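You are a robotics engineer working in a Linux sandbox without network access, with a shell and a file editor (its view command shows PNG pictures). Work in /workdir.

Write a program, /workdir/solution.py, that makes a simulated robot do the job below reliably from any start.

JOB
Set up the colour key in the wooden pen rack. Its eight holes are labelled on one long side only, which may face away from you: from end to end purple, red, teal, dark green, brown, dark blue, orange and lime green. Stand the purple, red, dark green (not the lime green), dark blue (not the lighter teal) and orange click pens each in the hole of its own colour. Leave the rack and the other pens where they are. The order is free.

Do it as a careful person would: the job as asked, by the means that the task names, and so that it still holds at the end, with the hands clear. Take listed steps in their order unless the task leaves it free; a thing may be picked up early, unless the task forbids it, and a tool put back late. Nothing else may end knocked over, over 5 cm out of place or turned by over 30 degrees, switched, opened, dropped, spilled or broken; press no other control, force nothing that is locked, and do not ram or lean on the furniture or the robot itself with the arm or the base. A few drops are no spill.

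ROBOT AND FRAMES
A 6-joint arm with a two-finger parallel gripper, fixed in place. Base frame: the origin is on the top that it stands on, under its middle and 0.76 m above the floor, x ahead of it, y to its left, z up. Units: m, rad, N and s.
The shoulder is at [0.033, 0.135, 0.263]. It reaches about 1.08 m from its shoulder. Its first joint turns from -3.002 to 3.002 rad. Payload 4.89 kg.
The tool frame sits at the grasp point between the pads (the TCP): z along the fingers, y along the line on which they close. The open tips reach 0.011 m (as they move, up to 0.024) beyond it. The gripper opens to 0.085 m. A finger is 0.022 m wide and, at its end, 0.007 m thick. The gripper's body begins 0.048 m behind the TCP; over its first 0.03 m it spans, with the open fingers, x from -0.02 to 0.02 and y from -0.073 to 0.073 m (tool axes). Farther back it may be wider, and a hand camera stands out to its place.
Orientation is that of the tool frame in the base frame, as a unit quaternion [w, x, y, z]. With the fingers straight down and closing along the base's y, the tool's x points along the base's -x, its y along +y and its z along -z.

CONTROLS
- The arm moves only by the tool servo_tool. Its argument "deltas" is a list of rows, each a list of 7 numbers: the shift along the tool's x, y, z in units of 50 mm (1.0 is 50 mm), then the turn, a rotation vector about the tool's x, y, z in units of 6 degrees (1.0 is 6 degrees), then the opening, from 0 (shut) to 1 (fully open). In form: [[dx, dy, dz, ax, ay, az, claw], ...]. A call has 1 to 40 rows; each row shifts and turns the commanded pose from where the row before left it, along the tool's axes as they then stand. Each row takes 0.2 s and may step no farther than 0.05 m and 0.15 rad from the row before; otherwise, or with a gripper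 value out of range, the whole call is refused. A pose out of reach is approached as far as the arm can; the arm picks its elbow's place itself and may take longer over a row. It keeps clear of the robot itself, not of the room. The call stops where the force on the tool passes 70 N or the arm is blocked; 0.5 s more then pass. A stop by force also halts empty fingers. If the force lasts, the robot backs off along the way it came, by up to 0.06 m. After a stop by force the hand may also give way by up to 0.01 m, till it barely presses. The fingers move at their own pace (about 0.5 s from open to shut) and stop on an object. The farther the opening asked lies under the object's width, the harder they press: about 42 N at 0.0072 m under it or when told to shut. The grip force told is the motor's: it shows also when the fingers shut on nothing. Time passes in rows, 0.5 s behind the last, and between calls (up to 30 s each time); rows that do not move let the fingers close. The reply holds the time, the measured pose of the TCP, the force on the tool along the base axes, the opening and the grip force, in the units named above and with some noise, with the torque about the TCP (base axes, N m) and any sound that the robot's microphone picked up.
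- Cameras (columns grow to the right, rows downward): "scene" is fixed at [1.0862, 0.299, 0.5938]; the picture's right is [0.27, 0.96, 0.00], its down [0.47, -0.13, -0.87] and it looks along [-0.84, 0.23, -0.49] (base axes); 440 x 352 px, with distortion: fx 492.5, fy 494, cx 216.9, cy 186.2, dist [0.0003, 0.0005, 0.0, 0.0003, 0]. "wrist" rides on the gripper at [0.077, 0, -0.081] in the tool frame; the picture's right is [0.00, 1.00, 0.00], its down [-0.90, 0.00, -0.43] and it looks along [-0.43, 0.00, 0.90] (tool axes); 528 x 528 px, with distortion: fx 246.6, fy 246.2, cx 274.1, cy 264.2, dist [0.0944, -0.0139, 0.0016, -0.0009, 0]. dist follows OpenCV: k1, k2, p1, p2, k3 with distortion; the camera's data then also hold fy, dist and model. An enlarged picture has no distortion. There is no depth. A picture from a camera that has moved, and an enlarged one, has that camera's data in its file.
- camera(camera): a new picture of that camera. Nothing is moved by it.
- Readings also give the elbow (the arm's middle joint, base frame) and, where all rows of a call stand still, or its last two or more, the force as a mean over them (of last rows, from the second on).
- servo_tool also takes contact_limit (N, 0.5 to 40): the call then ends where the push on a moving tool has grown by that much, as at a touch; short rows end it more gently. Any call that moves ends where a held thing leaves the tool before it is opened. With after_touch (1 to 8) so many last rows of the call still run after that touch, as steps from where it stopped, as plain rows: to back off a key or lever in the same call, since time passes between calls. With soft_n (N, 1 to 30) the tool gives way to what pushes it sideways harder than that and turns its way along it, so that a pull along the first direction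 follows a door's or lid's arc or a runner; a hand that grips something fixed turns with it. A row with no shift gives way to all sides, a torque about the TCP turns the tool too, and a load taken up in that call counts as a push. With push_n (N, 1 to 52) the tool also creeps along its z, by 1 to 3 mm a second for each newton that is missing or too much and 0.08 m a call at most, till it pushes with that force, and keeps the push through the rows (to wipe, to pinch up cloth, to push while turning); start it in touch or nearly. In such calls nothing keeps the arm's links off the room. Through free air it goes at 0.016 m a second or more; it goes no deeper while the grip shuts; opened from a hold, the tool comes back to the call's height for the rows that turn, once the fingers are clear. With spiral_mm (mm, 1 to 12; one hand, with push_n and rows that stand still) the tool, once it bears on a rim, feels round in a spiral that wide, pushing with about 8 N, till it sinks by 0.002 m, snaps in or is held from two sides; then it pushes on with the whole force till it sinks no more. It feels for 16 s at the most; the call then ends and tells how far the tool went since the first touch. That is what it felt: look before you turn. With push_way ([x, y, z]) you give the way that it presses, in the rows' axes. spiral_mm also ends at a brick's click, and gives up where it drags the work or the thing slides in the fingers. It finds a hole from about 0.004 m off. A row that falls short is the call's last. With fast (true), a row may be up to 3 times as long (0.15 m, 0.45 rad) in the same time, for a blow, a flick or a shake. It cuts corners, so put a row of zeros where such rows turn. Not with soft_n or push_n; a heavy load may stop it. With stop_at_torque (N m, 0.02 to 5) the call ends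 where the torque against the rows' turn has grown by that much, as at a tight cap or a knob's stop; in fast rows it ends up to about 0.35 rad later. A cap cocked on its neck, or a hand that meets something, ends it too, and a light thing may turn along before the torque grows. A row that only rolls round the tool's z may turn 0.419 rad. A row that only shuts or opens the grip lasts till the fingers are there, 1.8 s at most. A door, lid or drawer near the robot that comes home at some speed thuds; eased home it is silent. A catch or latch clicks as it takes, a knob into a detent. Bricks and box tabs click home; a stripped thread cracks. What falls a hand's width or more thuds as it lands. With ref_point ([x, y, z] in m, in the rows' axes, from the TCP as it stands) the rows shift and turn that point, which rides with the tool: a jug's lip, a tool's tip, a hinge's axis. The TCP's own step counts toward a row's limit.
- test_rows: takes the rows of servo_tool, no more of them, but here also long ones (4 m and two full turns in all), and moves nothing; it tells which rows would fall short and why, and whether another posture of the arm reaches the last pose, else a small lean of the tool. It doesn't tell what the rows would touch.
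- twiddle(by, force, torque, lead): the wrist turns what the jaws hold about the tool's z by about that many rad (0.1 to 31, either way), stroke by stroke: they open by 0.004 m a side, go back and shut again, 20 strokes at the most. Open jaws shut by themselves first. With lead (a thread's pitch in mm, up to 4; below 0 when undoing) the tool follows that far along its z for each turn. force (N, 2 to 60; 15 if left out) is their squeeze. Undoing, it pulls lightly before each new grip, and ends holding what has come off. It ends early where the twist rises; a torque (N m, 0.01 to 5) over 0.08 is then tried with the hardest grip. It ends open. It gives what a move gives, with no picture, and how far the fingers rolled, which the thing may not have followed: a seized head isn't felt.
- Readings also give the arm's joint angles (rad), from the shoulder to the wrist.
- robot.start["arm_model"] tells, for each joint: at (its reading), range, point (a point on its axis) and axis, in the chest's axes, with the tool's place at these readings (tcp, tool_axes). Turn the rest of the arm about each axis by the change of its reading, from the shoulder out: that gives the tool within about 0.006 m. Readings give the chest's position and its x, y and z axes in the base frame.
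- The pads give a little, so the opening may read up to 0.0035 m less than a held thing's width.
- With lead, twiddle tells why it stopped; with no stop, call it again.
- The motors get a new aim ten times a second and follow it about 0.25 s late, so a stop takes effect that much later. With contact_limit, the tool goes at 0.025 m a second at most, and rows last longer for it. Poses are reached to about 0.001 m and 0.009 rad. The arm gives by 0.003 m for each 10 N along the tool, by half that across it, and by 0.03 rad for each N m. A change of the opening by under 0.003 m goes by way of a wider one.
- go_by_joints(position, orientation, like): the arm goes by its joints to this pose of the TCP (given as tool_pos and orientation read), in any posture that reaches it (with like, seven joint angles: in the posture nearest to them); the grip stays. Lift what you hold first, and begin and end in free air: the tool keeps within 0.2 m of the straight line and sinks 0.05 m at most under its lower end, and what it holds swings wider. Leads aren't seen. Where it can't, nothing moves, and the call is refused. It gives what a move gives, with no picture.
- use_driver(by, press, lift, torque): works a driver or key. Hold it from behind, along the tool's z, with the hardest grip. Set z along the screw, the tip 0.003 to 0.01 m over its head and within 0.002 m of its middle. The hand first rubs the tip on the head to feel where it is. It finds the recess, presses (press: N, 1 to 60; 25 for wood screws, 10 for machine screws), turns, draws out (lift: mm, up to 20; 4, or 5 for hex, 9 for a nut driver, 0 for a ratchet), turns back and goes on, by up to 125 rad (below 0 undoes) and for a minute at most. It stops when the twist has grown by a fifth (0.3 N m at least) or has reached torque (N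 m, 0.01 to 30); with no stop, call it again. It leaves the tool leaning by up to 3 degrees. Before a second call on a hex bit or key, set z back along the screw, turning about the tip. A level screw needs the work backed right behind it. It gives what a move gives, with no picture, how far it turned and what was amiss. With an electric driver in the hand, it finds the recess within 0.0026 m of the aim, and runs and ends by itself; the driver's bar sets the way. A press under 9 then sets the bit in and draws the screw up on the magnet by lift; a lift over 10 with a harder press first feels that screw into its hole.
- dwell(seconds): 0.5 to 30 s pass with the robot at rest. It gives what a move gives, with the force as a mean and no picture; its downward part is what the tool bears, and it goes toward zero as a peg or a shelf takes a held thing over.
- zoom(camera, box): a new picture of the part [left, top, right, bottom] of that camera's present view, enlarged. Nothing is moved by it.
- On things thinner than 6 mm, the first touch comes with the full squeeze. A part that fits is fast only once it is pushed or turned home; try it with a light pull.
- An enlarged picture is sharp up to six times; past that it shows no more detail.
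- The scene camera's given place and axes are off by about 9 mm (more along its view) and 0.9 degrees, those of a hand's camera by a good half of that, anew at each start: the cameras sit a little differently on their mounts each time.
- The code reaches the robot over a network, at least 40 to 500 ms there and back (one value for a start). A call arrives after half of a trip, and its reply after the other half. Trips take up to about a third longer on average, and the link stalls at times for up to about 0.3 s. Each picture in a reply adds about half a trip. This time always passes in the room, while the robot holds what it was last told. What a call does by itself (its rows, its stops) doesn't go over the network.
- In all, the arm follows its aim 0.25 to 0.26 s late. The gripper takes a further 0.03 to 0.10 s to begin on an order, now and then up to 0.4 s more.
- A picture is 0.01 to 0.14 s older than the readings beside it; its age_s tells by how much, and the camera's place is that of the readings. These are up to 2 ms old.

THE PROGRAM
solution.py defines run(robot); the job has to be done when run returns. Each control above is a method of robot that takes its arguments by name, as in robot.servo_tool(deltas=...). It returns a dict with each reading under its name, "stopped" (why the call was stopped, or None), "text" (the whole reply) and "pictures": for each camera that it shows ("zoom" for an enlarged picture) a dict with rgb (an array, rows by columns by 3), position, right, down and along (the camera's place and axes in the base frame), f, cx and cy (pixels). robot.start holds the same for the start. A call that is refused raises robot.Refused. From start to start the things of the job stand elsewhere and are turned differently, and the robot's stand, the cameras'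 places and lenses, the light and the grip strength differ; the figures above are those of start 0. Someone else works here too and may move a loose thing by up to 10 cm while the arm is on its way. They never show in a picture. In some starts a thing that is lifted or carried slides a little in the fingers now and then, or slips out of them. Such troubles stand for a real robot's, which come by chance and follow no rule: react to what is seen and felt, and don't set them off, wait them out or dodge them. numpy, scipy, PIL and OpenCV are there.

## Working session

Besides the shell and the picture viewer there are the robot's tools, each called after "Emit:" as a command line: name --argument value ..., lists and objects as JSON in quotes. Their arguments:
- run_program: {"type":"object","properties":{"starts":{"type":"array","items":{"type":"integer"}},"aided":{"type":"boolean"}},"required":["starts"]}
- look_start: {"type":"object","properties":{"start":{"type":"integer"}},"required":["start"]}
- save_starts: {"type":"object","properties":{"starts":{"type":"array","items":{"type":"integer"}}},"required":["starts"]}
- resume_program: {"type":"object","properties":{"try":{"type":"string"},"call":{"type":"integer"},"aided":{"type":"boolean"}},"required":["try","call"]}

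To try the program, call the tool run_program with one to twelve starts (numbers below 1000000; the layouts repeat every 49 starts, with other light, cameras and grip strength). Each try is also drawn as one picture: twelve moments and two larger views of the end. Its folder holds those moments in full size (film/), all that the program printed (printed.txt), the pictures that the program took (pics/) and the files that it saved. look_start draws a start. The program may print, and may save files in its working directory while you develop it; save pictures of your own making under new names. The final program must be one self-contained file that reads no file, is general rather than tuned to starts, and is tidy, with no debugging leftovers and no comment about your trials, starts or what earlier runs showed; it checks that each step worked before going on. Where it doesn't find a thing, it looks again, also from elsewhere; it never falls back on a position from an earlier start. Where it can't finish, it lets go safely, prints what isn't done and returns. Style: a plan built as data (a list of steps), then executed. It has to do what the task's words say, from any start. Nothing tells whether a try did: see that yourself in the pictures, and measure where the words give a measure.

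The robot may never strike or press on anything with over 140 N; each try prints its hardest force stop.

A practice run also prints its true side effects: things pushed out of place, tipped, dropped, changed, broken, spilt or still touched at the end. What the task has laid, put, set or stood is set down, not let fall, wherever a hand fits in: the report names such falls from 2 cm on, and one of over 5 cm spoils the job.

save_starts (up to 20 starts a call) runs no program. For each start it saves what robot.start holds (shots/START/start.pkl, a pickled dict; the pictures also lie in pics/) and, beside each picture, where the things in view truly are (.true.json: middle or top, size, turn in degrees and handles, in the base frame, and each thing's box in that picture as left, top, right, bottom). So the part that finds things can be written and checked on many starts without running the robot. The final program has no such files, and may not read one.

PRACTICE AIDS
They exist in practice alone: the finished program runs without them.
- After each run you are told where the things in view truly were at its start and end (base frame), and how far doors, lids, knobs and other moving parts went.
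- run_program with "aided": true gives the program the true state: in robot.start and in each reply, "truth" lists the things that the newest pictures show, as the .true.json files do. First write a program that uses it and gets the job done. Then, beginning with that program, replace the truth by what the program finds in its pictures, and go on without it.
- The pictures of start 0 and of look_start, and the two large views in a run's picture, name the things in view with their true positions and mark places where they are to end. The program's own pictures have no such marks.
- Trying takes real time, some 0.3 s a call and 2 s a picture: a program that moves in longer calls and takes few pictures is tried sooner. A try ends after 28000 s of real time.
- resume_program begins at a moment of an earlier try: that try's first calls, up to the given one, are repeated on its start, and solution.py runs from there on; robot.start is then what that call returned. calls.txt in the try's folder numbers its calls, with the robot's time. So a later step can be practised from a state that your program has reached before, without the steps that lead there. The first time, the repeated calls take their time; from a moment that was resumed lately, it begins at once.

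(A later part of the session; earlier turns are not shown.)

Emit:
run_program --starts '[7351,40,41,42,43,44,45,46,47,48]'

```text
start 7351: the program ran to its end; ended at 353 s after 173 calls; force stops 0; side effects: none; picture: runs/032_start7351/film.png
truly, at the start (base frame, m): orange click pen middle [0.238, 0.473, 0.005], turned -80.0 degrees; orange rack hole top [0.162, 0.575, 0.01], turned 90.0 degrees; blue click pen middle [0.384, 0.443, 0.005], turned 31.0 degrees; blue rack hole top [0.162, 0.549, 0.01], turned 90.0 degrees; green click pen middle [0.364, 0.757, 0.005], turned -44.0 degrees; green rack hole top [0.162, 0.497, 0.01], turned 90.0 degrees; red click pen middle [0.383, 0.601, 0.005], turned -41.0 degrees; red rack hole top [0.163, 0.445, 0.01], turned 90.0 degrees; purple click pen middle [0.268, 0.369, 0.005], turned -177.0 degrees; purple rack hole top [0.163, 0.419, 0.01], turned 90.0 degrees; pen rack middle [0.162, 0.51, 0.029], turned 90.0 degrees; ruler middle [0.088, 0.55, 0.002], turned 89.0 degrees; pen tin lid middle [0.001, 0.54, 0.026], turned to -0.0 degrees (shut 0.0, open 115.0); orange pen clip middle [0.23, 0.517, 0.012], turned to -0.0 degrees (shut 0.0, open 9.0); orange pen button middle [0.226, 0.536, 0.005], slid to -0.0 (shut 0.0, open 0.008); pen tin middle [0.0, 0.54, 0.012], turned 90.0 degrees
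truly, at the end (base frame, m): orange click pen middle [0.159, 0.571, 0.076], turned 46.0 degrees; orange rack hole top [0.163, 0.575, 0.01], turned 90.0 degrees; blue click pen middle [0.159, 0.547, 0.08], turned 23.0 degrees; blue rack hole top [0.163, 0.549, 0.01], turned 90.0 degrees; green click pen middle [0.166, 0.494, 0.079], turned 140.0 degrees; green rack hole top [0.163, 0.497, 0.01], turned 90.0 degrees; red click pen middle [0.165, 0.446, 0.077], turned -165.0 degrees; red rack hole top [0.163, 0.445, 0.01], turned 90.0 degrees; purple click pen middle [0.164, 0.417, 0.077], turned -162.0 degrees; purple rack hole top [0.163, 0.419, 0.01], turned 90.0 degrees; green pen button middle [0.171, 0.49, 0.14], slid to 0.0035 (shut 0.0, open 0.008); green pen clip middle [0.177, 0.491, 0.123], turned to -0.0 degrees (shut 0.0, open 9.0); red pen button middle [0.169, 0.447, 0.141], slid to -0.0 (shut 0.0, open 0.008); blue pen button middle [0.155, 0.545, 0.14], slid to 0.0035 (shut 0.0, open 0.008); blue pen clip middle [0.162, 0.541, 0.124], turned to -0.0 degrees (shut 0.0, open 9.0); red pen clip middle [0.175, 0.446, 0.121], turned to -0.0 degrees (shut 0.0, open 9.0)
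truly, parts that move: pen tin lid turns from 0 (shut) to 115 (open) degrees: -0 at the start, -0 to -0 on the way, -0 at the end; orange pen clip turns from 0 (shut) to 9 (open) degrees: -0 at the start, -0 to -0 on the way, -0 at the end; orange pen button slides from 0 (shut) to 8 (open) mm: -0 at the start, -0 to -0 on the way, -0 at the end; red pen clip turns from 0 (shut) to 9 (open) degrees: -0 at the start, -0 to -0 on the way, -0 at the end; red pen button slides from 0 (shut) to 8 (open) mm: -0 at the start, -0 to -0 on the way, -0 at the end; blue pen clip turns from 0 (shut) to 9 (open) degrees: -0 at the start, -0 to -0 on the way, -0 at the end; purple pen clip turns from 0 (shut) to 9 (open) degrees: -0 at the start, -0 to -0 on the way, -0 at the end; blue pen button slides from 0 (shut) to 8 (open) mm: 3.5 at the start, 3.5 to 3.5 on the way, 3.5 at the end
All five pens stand in their holes.

start 40: the program ran to its end; ended at 319 s after 156 calls; force stops 0; side effects: none; picture: runs/032_start40/film.png
truly, at the start (base frame, m): orange click pen middle [0.343, 0.692, 0.005], turned -85.0 degrees; orange rack hole top [0.162, 0.575, 0.01], turned 90.0 degrees; blue click pen middle [0.428, 0.663, 0.005], turned 170.0 degrees; blue rack hole top [0.162, 0.549, 0.01], turned 90.0 degrees; green click pen middle [0.206, 0.748, 0.005], turned -120.0 degrees; green rack hole top [0.162, 0.497, 0.01], turned 90.0 degrees; red click pen middle [0.351, 0.556, 0.005], turned 28.0 degrees; red rack hole top [0.163, 0.445, 0.01], turned 90.0 degrees; purple click pen middle [0.435, 0.367, 0.005], turned -78.0 degrees; purple rack hole top [0.163, 0.419, 0.01], turned 90.0 degrees; coaster middle [0.32, 0.29, 0.003], turned 90.0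 degrees; notepad middle [0.305, 0.145, 0.003], turned 87.0 degrees; purple pen clip middle [0.425, 0.41, 0.012], turned to -0.0 degrees (shut 0.0, open 9.0); purple pen button middle [0.421, 0.429, 0.005], slid to -0.0 (shut 0.0, open 0.008); yellow pencil middle [0.311, 0.035, 0.003], turned -177.0 degrees; teal click pen middle [0.1, 0.185, 0.005], turned 90.0 degrees
truly, at the end (base frame, m): orange click pen middle [0.16, 0.578, 0.077], turned -38.0 degrees; orange rack hole top [0.162, 0.575, 0.01], turned 90.0 degrees; blue click pen middle [0.16, 0.546, 0.08], turned 52.0 degrees; blue rack hole top [0.162, 0.549, 0.01], turned 90.0 degrees; green click pen middle [0.165, 0.494, 0.08], turned 126.0 degrees; green rack hole top [0.162, 0.497, 0.01], turned 90.0 degrees; red click pen middle [0.16, 0.442, 0.077], turned 54.0 degrees; red rack hole top [0.163, 0.445, 0.01], turned 90.0 degrees; purple click pen middle [0.165, 0.422, 0.077], turned -126.0 degrees; purple rack hole top [0.163, 0.419, 0.01], turned 90.0 degrees; green pen clip middle [0.174, 0.492, 0.124], turned to -0.0 degrees (shut 0.0, open 9.0); green pen button middle [0.168, 0.491, 0.14], slid to 0.0035 (shut 0.0, open 0.008); blue pen clip middle [0.163, 0.539, 0.124], turned to -0.0 degrees (shut 0.0, open 9.0); blue pen button middle [0.157, 0.542, 0.14], slid to 0.0035 (shut 0.0, open 0.008); purple pen button middle [0.167, 0.425, 0.141], slid to -0.0 (shut 0.0, open 0.008); orange pen clip middle [0.164, 0.58, 0.122], turned to -0.0 degrees (shut 0.0, open 9.0)
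truly, parts that move: purple pen clip turns from 0 (shut) to 9 (open) degrees: -0 at the start, -0 to -0 on the way, -0 at the end; purple pen button slides from 0 (shut) to 8 (open) mm: -0 at the start, -0 to -0 on the way, -0 at the end; red pen clip turns from 0 (shut) to 9 (open) degrees: -0 at the start, -0 to -0 on the way, -0 at the end; red pen button slides from 0 (shut) to 8 (open) mm: -0 at the start, -0 to -0 on the way, -0 at the end; blue pen clip turns from 0 (shut) to 9 (open) degrees: -0 at the start, -0 to -0 on the way, -0 at the end; blue pen button slides from 0 (shut) to 8 (open) mm: 3.5 at the start, 3.5 to 3.5 on the way, 3.5 at the end; orange pen clip turns from 0 (shut) to 9 (open) degrees: -0 at the start, -0 to -0 on the way, -0 at the end; orange pen button slides from 0 (shut) to 8 (open) mm: -0 at the start, -0 to -0 on the way, -0 at the end
All five pens stand in their holes.

start 41: the program ran to its end; ended at 363 s after 151 calls; force stops 0; side effects: none; picture: runs/032_start41/film.png
truly, at the start (base frame, m): orange click pen middle [0.273, 0.541, 0.005], turned -104.0 degrees; orange rack hole top [0.162, 0.575, 0.01], turned 90.0 degrees; blue click pen middle [0.41, 0.646, 0.005], turned -1.0 degrees; blue rack hole top [0.162, 0.549, 0.01], turned 90.0 degrees; green click pen middle [0.227, 0.789, 0.005], turned 71.0 degrees; green rack hole top [0.162, 0.497, 0.01], turned 90.0 degrees; red click pen middle [0.418, 0.512, 0.005], turned -161.0 degrees; red rack hole top [0.163, 0.445, 0.01], turned 90.0 degrees; purple click pen middle [0.429, 0.384, 0.005], turned 92.0 degrees; purple rack hole top [0.163, 0.419, 0.01], turned 90.0 degrees; pen rack middle [0.162, 0.51, 0.029], turned 90.0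 degrees; orange pen clip middle [0.283, 0.584, 0.012], turned to -0.0 degrees (shut 0.0, open 9.0); orange pen button middle [0.288, 0.603, 0.005], slid to -0.0 (shut 0.0, open 0.008); ruler middle [0.088, 0.55, 0.002], turned 89.0 degrees; pen tin lid middle [0.001, 0.54, 0.026], turned to -0.0 degrees (shut 0.0, open 115.0); lime green pen button middle [0.16, 0.701, 0.005], slid to -0.0 (shut 0.0, open 0.008)
truly, at the end (base frame, m): orange click pen middle [0.165, 0.575, 0.077], turned -171.0 degrees; orange rack hole top [0.163, 0.575, 0.01], turned 90.0 degrees; blue click pen middle [0.165, 0.547, 0.08], turned 133.0 degrees; blue rack hole top [0.163, 0.549, 0.01], turned 90.0 degrees; green click pen middle [0.164, 0.494, 0.08], turned 80.0 degrees; green rack hole top [0.163, 0.497, 0.01], turned 90.0 degrees; red click pen middle [0.16, 0.448, 0.077], turned -50.0 degrees; red rack hole top [0.163, 0.445, 0.01], turned 90.0 degrees; purple click pen middle [0.164, 0.415, 0.077], turned 102.0 degrees; purple rack hole top [0.163, 0.419, 0.01], turned 90.0 degrees; green pen clip middle [0.171, 0.491, 0.124], turned to -0.0 degrees (shut 0.0, open 9.0); blue pen clip middle [0.173, 0.543, 0.124], turned to -0.0 degrees (shut 0.0, open 9.0); blue pen button middle [0.166, 0.545, 0.14], slid to 0.0035 (shut 0.0, open 0.008); green pen button middle [0.163, 0.491, 0.14], slid to 0.0035 (shut 0.0, open 0.008); orange pen clip middle [0.173, 0.575, 0.122], turned to -0.0 degrees (shut 0.0, open 9.0); orange pen button middle [0.166, 0.575, 0.141], slid to -0.0 (shut 0.0, open 0.008)
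truly, parts that move: orange pen clip turns from 0 (shut) to 9 (open) degrees: -0 at the start, -0 to -0 on the way, -0 at the end; orange pen button slides from 0 (shut) to 8 (open) mm: -0 at the start, -0 to -0 on the way, -0 at the end; pen tin lid turns from 0 (shut) to 115 (open) degrees: -0 at the start, -0 to -0 on the way, -0 at the end; lime green pen button slides from 0 (shut) to 8 (open) mm: -0 at the start, -0 to -0 on the way, -0 at the end; red pen clip turns from 0 (shut) to 9 (open) degrees: -0 at the start, -0 to -0 on the way, -0 at the end; blue pen clip turns from 0 (shut) to 9 (open) degrees: -0 at the start, -0 to -0 on the way, -0 at the end; purple pen clip turns from 0 (shut) to 9 (open) degrees: -0 at the start, -0 to -0 on the way, -0 at the end; red pen button slides from 0 (shut) to 8 (open) mm: -0 at the start, -0 to -0 on the way, -0 at the end
All five pens stand in their holes.

start 42: the program ran to its end; ended at 364 s after 155 calls; force stops 0; side effects: none; picture: runs/032_start42/film.png
truly, at the start (base frame, m): orange click pen middle [0.377, 0.604, 0.005], turned 107.0 degrees; orange rack hole top [0.162, 0.575, 0.01], turned 90.0 degrees; blue click pen middle [0.235, 0.633, 0.005], turned 85.0 degrees; blue rack hole top [0.162, 0.549, 0.01], turned 90.0 degrees; green click pen middle [0.311, 0.709, 0.005], turned 83.0 degrees; green rack hole top [0.162, 0.497, 0.01], turned 90.0 degrees; red click pen middle [0.389, 0.506, 0.005], turned -13.0 degrees; red rack hole top [0.163, 0.445, 0.01], turned 90.0 degrees; purple click pen middle [0.231, 0.433, 0.005], turned -94.0 degrees; purple rack hole top [0.163, 0.419, 0.01], turned 90.0 degrees; pen rack middle [0.162, 0.51, 0.029], turned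 90.0 degrees; ruler middle [0.088, 0.55, 0.002], turned 89.0 degrees; blue pen clip middle [0.231, 0.588, 0.012], turned to -0.0 degrees (shut 0.0, open 9.0); pen tin lid middle [0.001, 0.54, 0.026], turned to -0.0 degrees (shut 0.0, open 115.0); purple pen clip middle [0.233, 0.477, 0.012], turned to -0.0 degrees (shut 0.0, open 9.0); purple pen button middle [0.235, 0.496, 0.005], slid to -0.0 (shut 0.0, open 0.008)
truly, at the end (base frame, m): orange click pen middle [0.16, 0.574, 0.077], turned -1.0 degrees; orange rack hole top [0.162, 0.575, 0.01], turned 90.0 degrees; blue click pen middle [0.166, 0.546, 0.08], turned 146.0 degrees; blue rack hole top [0.162, 0.549, 0.01], turned 90.0 degrees; green click pen middle [0.165, 0.494, 0.08], turned 113.0 degrees; green rack hole top [0.162, 0.497, 0.01], turned 90.0 degrees; red click pen middle [0.16, 0.442, 0.077], turned 56.0 degrees; red rack hole top [0.162, 0.445, 0.01], turned 90.0 degrees; purple click pen middle [0.16, 0.417, 0.077], turned 37.0 degrees; purple rack hole top [0.163, 0.419, 0.01], turned 90.0 degrees; blue pen clip middle [0.176, 0.545, 0.124], turned to -0.0 degrees (shut 0.0, open 9.0); green pen clip middle [0.173, 0.492, 0.124], turned to -0.0 degrees (shut 0.0, open 9.0); blue pen button middle [0.169, 0.544, 0.14], slid to 0.0035 (shut 0.0, open 0.008); green pen button middle [0.166, 0.491, 0.14], slid to 0.0035 (shut 0.0, open 0.008); orange pen clip middle [0.166, 0.577, 0.122], turned to -0.0 degrees (shut 0.0, open 9.0); orange pen button middle [0.158, 0.574, 0.141], slid to -0.0 (shut 0.0, open 0.008)
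truly, parts that move: blue pen clip turns from 0 (shut) to 9 (open) degrees: -0 at the start, -0 to -0 on the way, -0 at the end; pen tin lid turns from 0 (shut) to 115 (open) degrees: -0 at the start, -0 to -0 on the way, -0 at the end; purple pen clip turns from 0 (shut) to 9 (open) degrees: -0 at the start, -0 to -0 on the way, -0 at the end; purple pen button slides from 0 (shut) to 8 (open) mm: -0 at the start, -0 to -0 on the way, -0 at the end; orange pen clip turns from 0 (shut) to 9 (open) degrees: -0 at the start, -0 to -0 on the way, -0 at the end; red pen clip turns from 0 (shut) to 9 (open) degrees: -0 at the start, -0 to -0 on the way, -0 at the end; orange pen button slides from 0 (shut) to 8 (open) mm: -0 at the start, -0 to -0 on the way, -0 at the end; red pen button slides from 0 (shut) to 8 (open) mm: -0 at the start, -0 to -0 on the way, -0 at the end
All five pens stand in their holes.

start 43: the program ran to its end; ended at 392 s after 174 calls; force stops 0; side effects: none; picture: runs/032_start43/film.png
truly, at the start (base frame, m): orange click pen middle [0.339, 0.472, 0.005], turned 175.0 degrees; orange rack hole top [0.162, 0.575, 0.01], turned 90.0 degrees; blue click pen middle [0.288, 0.529, 0.012], turned 137.0 degrees; blue rack hole top [0.162, 0.549, 0.01], turned 90.0 degrees; green click pen middle [0.306, 0.789, 0.005], turned 60.0 degrees; green rack hole top [0.162, 0.497, 0.01], turned 90.0 degrees; red click pen middle [0.431, 0.504, 0.005], turned 85.0 degrees; red rack hole top [0.163, 0.445, 0.01], turned 90.0 degrees; purple click pen middle [0.283, 0.557, 0.005], turned 48.0 degrees; purple rack hole top [0.163, 0.419, 0.01], turned 90.0 degrees; red pen button middle [0.426, 0.44, 0.005], slid to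 -0.0 (shut 0.0, open 0.008); red pen clip middle [0.428, 0.459, 0.012], turned to -0.0 degrees (shut 0.0, open 9.0); coaster middle [0.32, 0.29, 0.003], turned 90.0 degrees; orange pen button middle [0.403, 0.466, 0.005], slid to -0.0 (shut 0.0, open 0.008); orange pen clip middle [0.384, 0.468, 0.012], turned to -0.0 degrees (shut 0.0, open 9.0); blue pen button middle [0.332, 0.489, 0.006], slid to 0.0035 (shut 0.0, open 0.008)
truly, at the end (base frame, m): orange click pen middle [0.166, 0.579, 0.077], turned -128.0 degrees; orange rack hole top [0.163, 0.575, 0.01], turned 90.0 degrees; blue click pen middle [0.159, 0.552, 0.079], turned -30.0 degrees; blue rack hole top [0.163, 0.549, 0.01], turned 90.0 degrees; green click pen middle [0.16, 0.499, 0.08], turned -59.0 degrees; green rack hole top [0.163, 0.497, 0.01], turned 90.0 degrees; red click pen middle [0.159, 0.447, 0.077], turned -21.0 degrees; red rack hole top [0.163, 0.445, 0.01], turned 90.0 degrees; purple click pen middle [0.16, 0.421, 0.077], turned -35.0 degrees; purple rack hole top [0.163, 0.419, 0.01], turned 90.0 degrees; green pen clip middle [0.167, 0.501, 0.125], turned to -0.0 degrees (shut 0.0, open 9.0); green pen button middle [0.159, 0.501, 0.14], slid to 0.0035 (shut 0.0, open 0.008); orange pen clip middle [0.177, 0.584, 0.12], turned to -0.0 degrees (shut 0.0, open 9.0); orange pen button middle [0.172, 0.586, 0.14], slid to -0.0 (shut 0.0, open 0.008); blue pen clip middle [0.162, 0.553, 0.125], turned to -0.0 degrees (shut 0.0, open 9.0); red pen clip middle [0.163, 0.449, 0.122], turned to -0.0 degrees (shut 0.0, open 9.0)
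truly, parts that move: red pen button slides from 0 (shut) to 8 (open) mm: -0 at the start, -0 to -0 on the way, -0 at the end; red pen clip turns from 0 (shut) to 9 (open) degrees: -0 at the start, -0 to -0 on the way, -0 at the end; orange pen button slides from 0 (shut) to 8 (open) mm: -0 at the start, -0 to -0 on the way, -0 at the end; orange pen clip turns from 0 (shut) to 9 (open) degrees: -0 at the start, -0 to -0 on the way, -0 at the end; blue pen button slides from 0 (shut) to 8 (open) mm: 3.5 at the start, 3.5 to 3.5 on the way, 3.5 at the end; blue pen clip turns from 0 (shut) to 9 (open) degrees: -0 at the start, -0 to -0 on the way, -0 at the end; purple pen clip turns from 0 (shut) to 9 (open) degrees: -0 at the start, -0 to -0 on the way, -0 at the end; green pen clip turns from 0 (shut) to 9 (open) degrees: -0 at the start, -0 to -0 on the way, -0 at the end
All five pens stand in their holes.

start 44: the program ran to its end; ended at 396 s after 176 calls; force stops 0; side effects: none; picture: runs/032_start44/film.png
truly, at the start (base frame, m): orange click pen middle [0.404, 0.608, 0.005], turned -2.0 degrees; orange rack hole top [0.162, 0.575, 0.01], turned 90.0 degrees; blue click pen middle [0.329, 0.478, 0.005], turned -150.0 degrees; blue rack hole top [0.162, 0.549, 0.01], turned 90.0 degrees; green click pen middle [0.262, 0.705, 0.005], turned 56.0 degrees; green rack hole top [0.162, 0.497, 0.01], turned 90.0 degrees; red click pen middle [0.33, 0.57, 0.005], turned -4.0 degrees; red rack hole top [0.163, 0.445, 0.01], turned 90.0 degrees; purple click pen middle [0.326, 0.52, 0.005], turned -172.0 degrees; purple rack hole top [0.163, 0.419, 0.01], turned 90.0 degrees; red pen clip middle [0.286, 0.573, 0.012], turned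 to -0.0 degrees (shut 0.0, open 9.0); blue pen clip middle [0.368, 0.5, 0.012], turned to -0.0 degrees (shut 0.0, open 9.0); purple pen clip middle [0.371, 0.525, 0.012], turned to -0.0 degrees (shut 0.0, open 9.0); red pen button middle [0.267, 0.575, 0.005], slid to -0.0 (shut 0.0, open 0.008); pen rack middle [0.162, 0.51, 0.029], turned 90.0 degrees; orange pen clip middle [0.36, 0.61, 0.012], turned to -0.0 degrees (shut 0.0, open 9.0)
truly, at the end (base frame, m): orange click pen middle [0.166, 0.578, 0.077], turned -152.0 degrees; orange rack hole top [0.162, 0.575, 0.01], turned 90.0 degrees; blue click pen middle [0.159, 0.546, 0.08], turned 35.0 degrees; blue rack hole top [0.162, 0.549, 0.01], turned 90.0 degrees; green click pen middle [0.164, 0.494, 0.08], turned 90.0 degrees; green rack hole top [0.162, 0.497, 0.01], turned 90.0 degrees; red click pen middle [0.16, 0.448, 0.077], turned -45.0 degrees; red rack hole top [0.162, 0.445, 0.01], turned 90.0 degrees; purple click pen middle [0.163, 0.418, 0.077], turned -126.0 degrees; purple rack hole top [0.162, 0.419, 0.01], turned 90.0 degrees; green pen clip middle [0.172, 0.491, 0.124], turned to -0.0 degrees (shut 0.0, open 9.0); green pen button middle [0.164, 0.49, 0.14], slid to 0.0035 (shut 0.0, open 0.008); blue pen clip middle [0.164, 0.542, 0.124], turned to -0.0 degrees (shut 0.0, open 9.0); orange pen clip middle [0.176, 0.579, 0.121], turned to -0.0 degrees (shut 0.0, open 9.0); orange pen button middle [0.17, 0.58, 0.141], slid to -0.0 (shut 0.0, open 0.008); blue pen button middle [0.156, 0.544, 0.14], slid to 0.0035 (shut 0.0, open 0.008)
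truly, parts that move: red pen clip turns from 0 (shut) to 9 (open) degrees: -0 at the start, -0 to -0 on the way, -0 at the end; blue pen clip turns from 0 (shut) to 9 (open) degrees: -0 at the start, -0 to -0 on the way, -0 at the end; purple pen clip turns from 0 (shut) to 9 (open) degrees: -0 at the start, -0 to -0 on the way, -0 at the end; red pen button slides from 0 (shut) to 8 (open) mm: -0 at the start, -0 to -0 on the way, -0 at the end; orange pen clip turns from 0 (shut) to 9 (open) degrees: -0 at the start, -0 to -0 on the way, -0 at the end; orange pen button slides from 0 (shut) to 8 (open) mm: -0 at the start, -0 to -0 on the way, -0 at the end; purple pen button slides from 0 (shut) to 8 (open) mm: -0 at the start, -0 to -0 on the way, -0 at the end; blue pen button slides from 0 (shut) to 8 (open) mm: 3.5 at the start, 3.5 to 3.5 on the way, 3.5 at the end
All five pens stand in their holes.

start 45: the program ran to its end; ended at 360 s after 178 calls; force stops 0; side effects: none; picture: runs/032_start45/film.png
truly, at the start (base frame, m): orange click pen middle [0.412, 0.584, 0.005], turned 127.0 degrees; orange rack hole top [0.162, 0.575, 0.01], turned 90.0 degrees; blue click pen middle [0.318, 0.713, 0.005], turned -179.0 degrees; blue rack hole top [0.162, 0.549, 0.01], turned 90.0 degrees; green click pen middle [0.309, 0.675, 0.005], turned 178.0 degrees; green rack hole top [0.162, 0.497, 0.01], turned 90.0 degrees; red click pen middle [0.312, 0.472, 0.005], turned 153.0 degrees; red rack hole top [0.163, 0.445, 0.01], turned 90.0 degrees; purple click pen middle [0.181, 0.341, 0.005], turned -10.0 degrees; purple rack hole top [0.163, 0.419, 0.01], turned 90.0 degrees; pen tin lid middle [0.001, 0.54, 0.026], turned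 to -0.0 degrees (shut 0.0, open 115.0); dial middle [-0.06, 0.31, 0.048], turned to 0.0 degrees (shut 0.0, open 355.0); pen tin middle [0.0, 0.54, 0.012], turned 90.0 degrees; ruler middle [0.088, 0.55, 0.002], turned 89.0 degrees; pen rack middle [0.162, 0.51, 0.029], turned 90.0 degrees; kitchen timer middle [-0.06, 0.31, 0.017], turned 100.0 degrees
truly, at the end (base frame, m): orange click pen middle [0.165, 0.572, 0.077], turned 137.0 degrees; orange rack hole top [0.162, 0.575, 0.01], turned 90.0 degrees; blue click pen middle [0.16, 0.547, 0.08], turned 2.0 degrees; blue rack hole top [0.162, 0.549, 0.01], turned 90.0 degrees; green click pen middle [0.161, 0.5, 0.08], turned -99.0 degrees; green rack hole top [0.162, 0.497, 0.01], turned 90.0 degrees; red click pen middle [0.165, 0.442, 0.077], turned 138.0 degrees; red rack hole top [0.162, 0.445, 0.01], turned 90.0 degrees; purple click pen middle [0.161, 0.417, 0.077], turned 121.0 degrees; purple rack hole top [0.162, 0.419, 0.01], turned 90.0 degrees; green pen clip middle [0.169, 0.503, 0.124], turned to -0.0 degrees (shut 0.0, open 9.0); green pen button middle [0.162, 0.504, 0.14], slid to 0.0035 (shut 0.0, open 0.008); orange pen clip middle [0.175, 0.571, 0.121], turned to -0.0 degrees (shut 0.0, open 9.0); orange pen button middle [0.168, 0.57, 0.141], slid to -0.0 (shut 0.0, open 0.008); blue pen clip middle [0.164, 0.542, 0.125], turned to -0.0 degrees (shut 0.0, open 9.0); red pen clip middle [0.176, 0.44, 0.121], turned to -0.0 degrees (shut 0.0, open 9.0)
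truly, parts that move: pen tin lid turns from 0 (shut) to 115 (open) degrees: -0 at the start, -0 to -0 on the way, -0 at the end; dial turns from 0 (shut) to 355 (open) degrees: 0 at the start, 0 to 0 on the way, 0 at the end; red pen clip turns from 0 (shut) to 9 (open) degrees: -0 at the start, -0 to -0 on the way, -0 at the end; orange pen clip turns from 0 (shut) to 9 (open) degrees: -0 at the start, -0 to -0 on the way, -0 at the end; red pen button slides from 0 (shut) to 8 (open) mm: -0 at the start, -0 to -0 on the way, -0 at the end; green pen clip turns from 0 (shut) to 9 (open) degrees: -0 at the start, -0 to -0 on the way, -0 at the end; blue pen clip turns from 0 (shut) to 9 (open) degrees: -0 at the start, -0 to -0 on the way, -0 at the end; orange pen button slides from 0 (shut) to 8 (open) mm: -0 at the start, -0 to -0 on the way, -0 at the end
All five pens stand in their holes.

start 46: the program ran to its end; ended at 348 s after 153 calls; force stops 0; side effects: none; picture: runs/032_start46/film.png
truly, at the start (base frame, m): orange click pen middle [0.304, 0.603, 0.005], turned 161.0 degrees; orange rack hole top [0.162, 0.575, 0.01], turned 90.0 degrees; blue click pen middle [0.277, 0.521, 0.005], turned 32.0 degrees; blue rack hole top [0.162, 0.549, 0.01], turned 90.0 degrees; green click pen middle [0.357, 0.75, 0.005], turned 32.0 degrees; green rack hole top [0.162, 0.497, 0.01], turned 90.0 degrees; red click pen middle [0.426, 0.673, 0.005], turned 0.0 degrees; red rack hole top [0.163, 0.445, 0.01], turned 90.0 degrees; purple click pen middle [0.423, 0.557, 0.005], turned -107.0 degrees; purple rack hole top [0.163, 0.419, 0.01], turned 90.0 degrees; blue pen clip middle [0.239, 0.498, 0.012], turned to -0.0 degrees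 (shut 0.0, open 9.0); blue pen button middle [0.225, 0.489, 0.005], slid to 0.0035 (shut 0.0, open 0.008); coaster middle [0.32, 0.29, 0.003], turned 90.0 degrees; pen rack middle [0.162, 0.51, 0.029], turned 90.0 degrees; orange pen clip middle [0.346, 0.588, 0.012], turned to -0.0 degrees (shut 0.0, open 9.0); orange pen button middle [0.364, 0.582, 0.005], slid to -0.0 (shut 0.0, open 0.008)
truly, at the end (base frame, m): orange click pen middle [0.16, 0.578, 0.077], turned -44.0 degrees; orange rack hole top [0.162, 0.575, 0.01], turned 90.0 degrees; blue click pen middle [0.163, 0.546, 0.08], turned 99.0 degrees; blue rack hole top [0.162, 0.549, 0.01], turned 90.0 degrees; green click pen middle [0.166, 0.494, 0.079], turned 136.0 degrees; green rack hole top [0.162, 0.497, 0.01], turned 90.0 degrees; red click pen middle [0.166, 0.442, 0.077], turned 138.0 degrees; red rack hole top [0.163, 0.445, 0.01], turned 90.0 degrees; purple click pen middle [0.16, 0.421, 0.077], turned -45.0 degrees; purple rack hole top [0.163, 0.419, 0.01], turned 90.0 degrees; green pen clip middle [0.177, 0.491, 0.123], turned to -0.0 degrees (shut 0.0, open 9.0); green pen button middle [0.171, 0.489, 0.139], slid to 0.0035 (shut 0.0, open 0.008); blue pen clip middle [0.169, 0.538, 0.124], turned to -0.0 degrees (shut 0.0, open 9.0); blue pen button middle [0.164, 0.543, 0.14], slid to 0.0035 (shut 0.0, open 0.008); red pen clip middle [0.177, 0.439, 0.121], turned to -0.0 degrees (shut 0.0, open 9.0); red pen button middle [0.171, 0.437, 0.14], slid to -0.0 (shut 0.0, open 0.008)
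truly, parts that move: blue pen clip turns from 0 (shut) to 9 (open) degrees: -0 at the start, -0 to -0 on the way, -0 at the end; blue pen button slides from 0 (shut) to 8 (open) mm: 3.5 at the start, 3.5 to 3.5 on the way, 3.5 at the end; orange pen clip turns from 0 (shut) to 9 (open) degrees: -0 at the start, -0 to -0 on the way, -0 at the end; orange pen button slides from 0 (shut) to 8 (open) mm: -0 at the start, -0 to -0 on the way, -0 at the end; purple pen clip turns from 0 (shut) to 9 (open) degrees: -0 at the start, -0 to -0 on the way, -0 at the end; red pen clip turns from 0 (shut) to 9 (open) degrees: -0 at the start, -0 to -0 on the way, -0 at the end; red pen button slides from 0 (shut) to 8 (open) mm: -0 at the start, -0 to -0 on the way, -0 at the end; purple pen button slides from 0 (shut) to 8 (open) mm: -0 at the start, -0 to -0 on the way, -0 at the end
All five pens stand in their holes.

start 47: the program ran to its end; ended at 346 s after 160 calls; force stops 0; side effects: none; picture: runs/032_start47/film.png
truly, at the start (base frame, m): orange click pen middle [0.327, 0.794, 0.005], turned -32.0 degrees; orange rack hole top [0.162, 0.575, 0.01], turned 90.0 degrees; blue click pen middle [0.305, 0.563, 0.005], turned -87.0 degrees; blue rack hole top [0.162, 0.549, 0.01], turned 90.0 degrees; green click pen middle [0.181, 0.676, 0.005], turned -163.0 degrees; green rack hole top [0.162, 0.497, 0.01], turned 90.0 degrees; red click pen middle [0.239, 0.421, 0.005], turned -87.0 degrees; red rack hole top [0.163, 0.445, 0.01], turned 90.0 degrees; purple click pen middle [0.37, 0.383, 0.005], turned 157.0 degrees; purple rack hole top [0.163, 0.419, 0.01], turned 90.0 degrees; dial middle [-0.06, 0.31, 0.048], turned to 0.0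 degrees (shut 0.0, open 355.0); kitchen timer middle [-0.06, 0.31, 0.017], turned 100.0 degrees; pen tin lid middle [0.001, 0.54, 0.026], turned to -0.0 degrees (shut 0.0, open 115.0); pen tin middle [0.0, 0.54, 0.012], turned 90.0 degrees; brown click pen middle [0.04, 0.185, 0.005], turned 90.0 degrees; ruler middle [0.088, 0.55, 0.002], turned 89.0 degrees
truly, at the end (base frame, m): orange click pen middle [0.16, 0.578, 0.077], turned -37.0 degrees; orange rack hole top [0.163, 0.575, 0.01], turned 91.0 degrees; blue click pen middle [0.166, 0.546, 0.08], turned 121.0 degrees; blue rack hole top [0.163, 0.549, 0.01], turned 91.0 degrees; green click pen middle [0.167, 0.499, 0.08], turned -164.0 degrees; green rack hole top [0.164, 0.497, 0.01], turned 91.0 degrees; red click pen middle [0.166, 0.442, 0.077], turned 92.0 degrees; red rack hole top [0.165, 0.445, 0.01], turned 91.0 degrees; purple click pen middle [0.165, 0.422, 0.077], turned -74.0 degrees; purple rack hole top [0.165, 0.419, 0.01], turned 91.0 degrees; green pen button middle [0.169, 0.5, 0.14], slid to 0.0035 (shut 0.0, open 0.008); green pen clip middle [0.176, 0.5, 0.124], turned to -0.0 degrees (shut 0.0, open 9.0); blue pen button middle [0.169, 0.541, 0.14], slid to 0.0035 (shut 0.0, open 0.008); blue pen clip middle [0.174, 0.538, 0.123], turned to -0.0 degrees (shut 0.0, open 9.0); red pen button middle [0.167, 0.439, 0.141], slid to -0.0 (shut 0.0, open 0.008); red pen clip middle [0.174, 0.44, 0.122], turned to -0.0 degrees (shut 0.0, open 9.0)
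truly, parts that move: dial turns from 0 (shut) to 355 (open) degrees: 0 at the start, 0 to 0 on the way, 0 at the end; pen tin lid turns from 0 (shut) to 115 (open) degrees: -0 at the start, -0 to -0 on the way, -0 at the end; blue pen clip turns from 0 (shut) to 9 (open) degrees: -0 at the start, -0 to -0 on the way, -0 at the end; red pen clip turns from 0 (shut) to 9 (open) degrees: -0 at the start, -0 to -0 on the way, -0 at the end; purple pen clip turns from 0 (shut) to 9 (open) degrees: -0 at the start, -0 to -0 on the way, -0 at the end; green pen clip turns from 0 (shut) to 9 (open) degrees: -0 at the start, -0 to -0 on the way, -0 at the end; red pen button slides from 0 (shut) to 8 (open) mm: -0 at the start, -0 to -0 on the way, -0 at the end; purple pen button slides from 0 (shut) to 8 (open) mm: -0 at the start, -0 to -0 on the way, -0 at the end
All five pens stand in their holes.

start 48: the program ran to its end; ended at 344 s after 163 calls; force stops 0; side effects: none; picture: runs/032_start48/film.png
truly, at the start (base frame, m): orange click pen middle [0.404, 0.778, 0.005], turned 72.0 degrees; orange rack hole top [0.162, 0.575, 0.01], turned 90.0 degrees; blue click pen middle [0.387, 0.603, 0.005], turned 63.0 degrees; blue rack hole top [0.162, 0.549, 0.01], turned 90.0 degrees; green click pen middle [0.256, 0.824, 0.005], turned 14.0 degrees; green rack hole top [0.162, 0.497, 0.01], turned 90.0 degrees; red click pen middle [0.318, 0.461, 0.005], turned 1.0 degrees; red rack hole top [0.163, 0.445, 0.01], turned 90.0 degrees; purple click pen middle [0.3, 0.397, 0.005], turned -148.0 degrees; purple rack hole top [0.163, 0.419, 0.01], turned 90.0 degrees; purple pen clip middle [0.338, 0.42, 0.012], turned to -0.0 degrees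 (shut 0.0, open 9.0); purple pen button middle [0.354, 0.431, 0.005], slid to -0.0 (shut 0.0, open 0.008); red pen clip middle [0.274, 0.46, 0.012], turned to -0.0 degrees (shut 0.0, open 9.0); coaster middle [0.32, 0.29, 0.003], turned 90.0 degrees; blue pen clip middle [0.367, 0.563, 0.012], turned to -0.0 degrees (shut 0.0, open 9.0); blue pen button middle [0.359, 0.549, 0.005], slid to 0.0035 (shut 0.0, open 0.008)
truly, at the end (base frame, m): orange click pen middle [0.16, 0.578, 0.077], turned -48.0 degrees; orange rack hole top [0.163, 0.576, 0.01], turned 90.0 degrees; blue click pen middle [0.165, 0.553, 0.08], turned -127.0 degrees; blue rack hole top [0.163, 0.55, 0.01], turned 90.0 degrees; green click pen middle [0.163, 0.5, 0.08], turned -88.0 degrees; green rack hole top [0.163, 0.498, 0.01], turned 90.0 degrees; red click pen middle [0.165, 0.443, 0.077], turned 137.0 degrees; red rack hole top [0.163, 0.446, 0.01], turned 90.0 degrees; purple click pen middle [0.165, 0.418, 0.077], turned 124.0 degrees; purple rack hole top [0.163, 0.42, 0.01], turned 90.0 degrees; green pen clip middle [0.17, 0.502, 0.124], turned to -0.0 degrees (shut 0.0, open 9.0); blue pen clip middle [0.173, 0.551, 0.124], turned to -0.0 degrees (shut 0.0, open 9.0); green pen button middle [0.163, 0.502, 0.14], slid to 0.0035 (shut 0.0, open 0.008); blue pen button middle [0.168, 0.556, 0.14], slid to 0.0035 (shut 0.0, open 0.008); red pen clip middle [0.174, 0.442, 0.121], turned to -0.0 degrees (shut 0.0, open 9.0); red pen button middle [0.168, 0.441, 0.141], slid to -0.0 (shut 0.0, open 0.008)
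truly, parts that move: purple pen clip turns from 0 (shut) to 9 (open) degrees: -0 at the start, -0 to -0 on the way, -0 at the end; purple pen button slides from 0 (shut) to 8 (open) mm: -0 at the start, -0 to -0 on the way, -0 at the end; red pen clip turns from 0 (shut) to 9 (open) degrees: -0 at the start, -0 to -0 on the way, -0 at the end; blue pen clip turns from 0 (shut) to 9 (open) degrees: -0 at the start, -0 to -0 on the way, -0 at the end; blue pen button slides from 0 (shut) to 8 (open) mm: 3.5 at the start, 3.5 to 3.5 on the way, 3.5 at the end; red pen button slides from 0 (shut) to 8 (open) mm: -0 at the start, -0 to -0 on the way, -0 at the end; orange pen clip turns from 0 (shut) to 9 (open) degrees: -0 at the start, -0 to -0 on the way, -0 at the end; orange pen button slides from 0 (shut) to 8 (open) mm: -0 at the start, -0 to -0 on the way, -0 at the end
All five pens stand in their holes.
```

View /workdir/runs/032_start47/film.png

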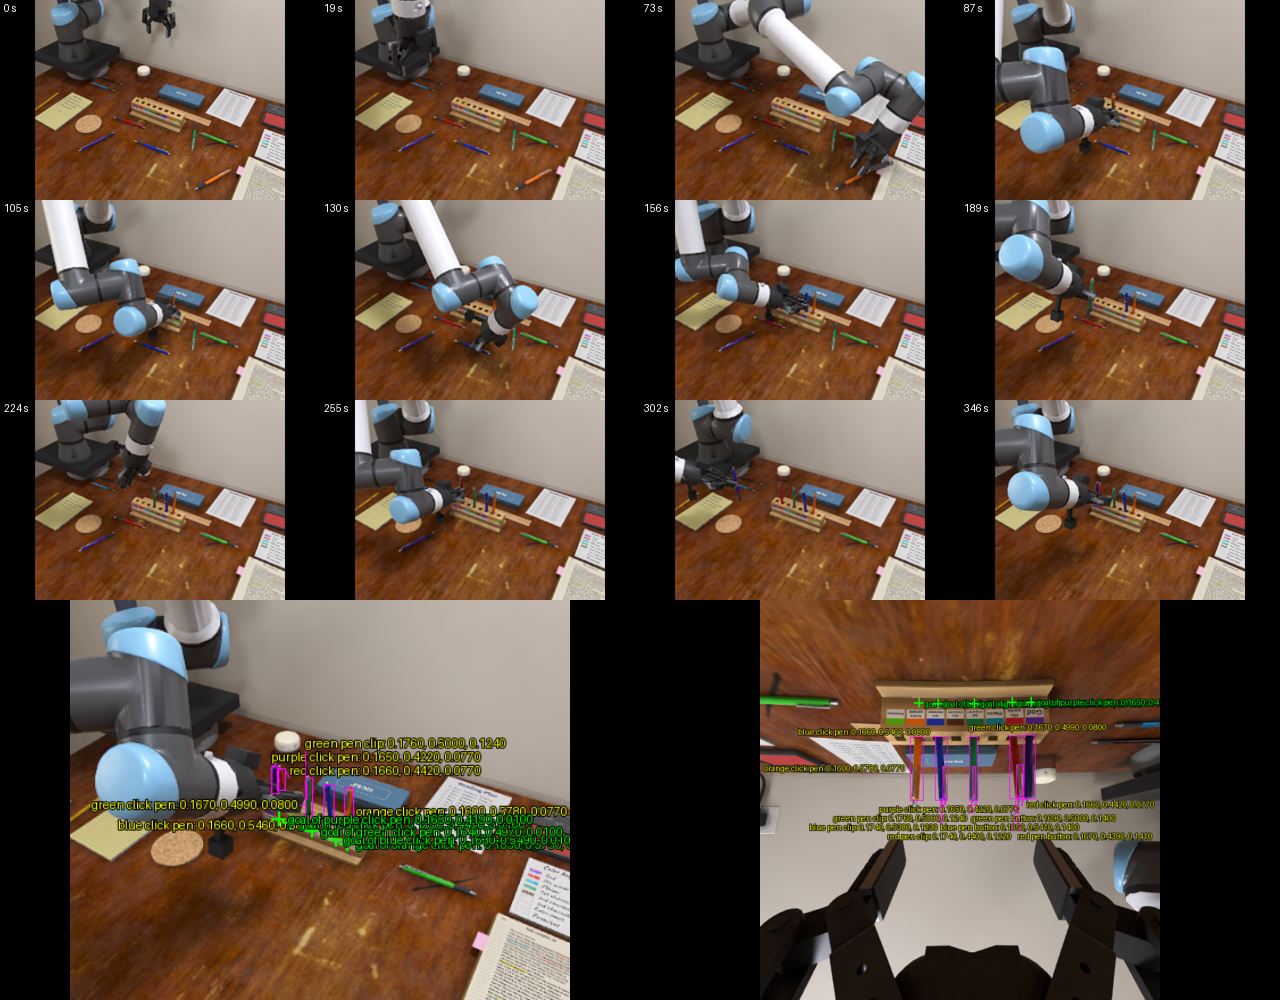

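```bash
cd /workdir && cmp solution.py runs/032_start48/solution.py && echo same && grep -nE "DBG|pickle|open\(|truth|TODO|print\(" solution.py; cat runs/03[12]_*/printed.txt | sort | uniq -c
```

```text
same
379:    def footprint(self, z, cell, farthest=1.0):
402:        plane = view.footprint(0.0, cell)
551:        plane = self.view.footprint(PEN_RADIUS, 0.002)
689:    plane = view.footprint(RACK_TOP, cell)
1278:            print(f"{action.__name__}({', '.join(arguments)}): {trouble}")
1294:    print(f"Not done: {'; '.join(undone)}." if undone else "All five pens stand in their holes.")
     16 All five pens stand in their holes.
```

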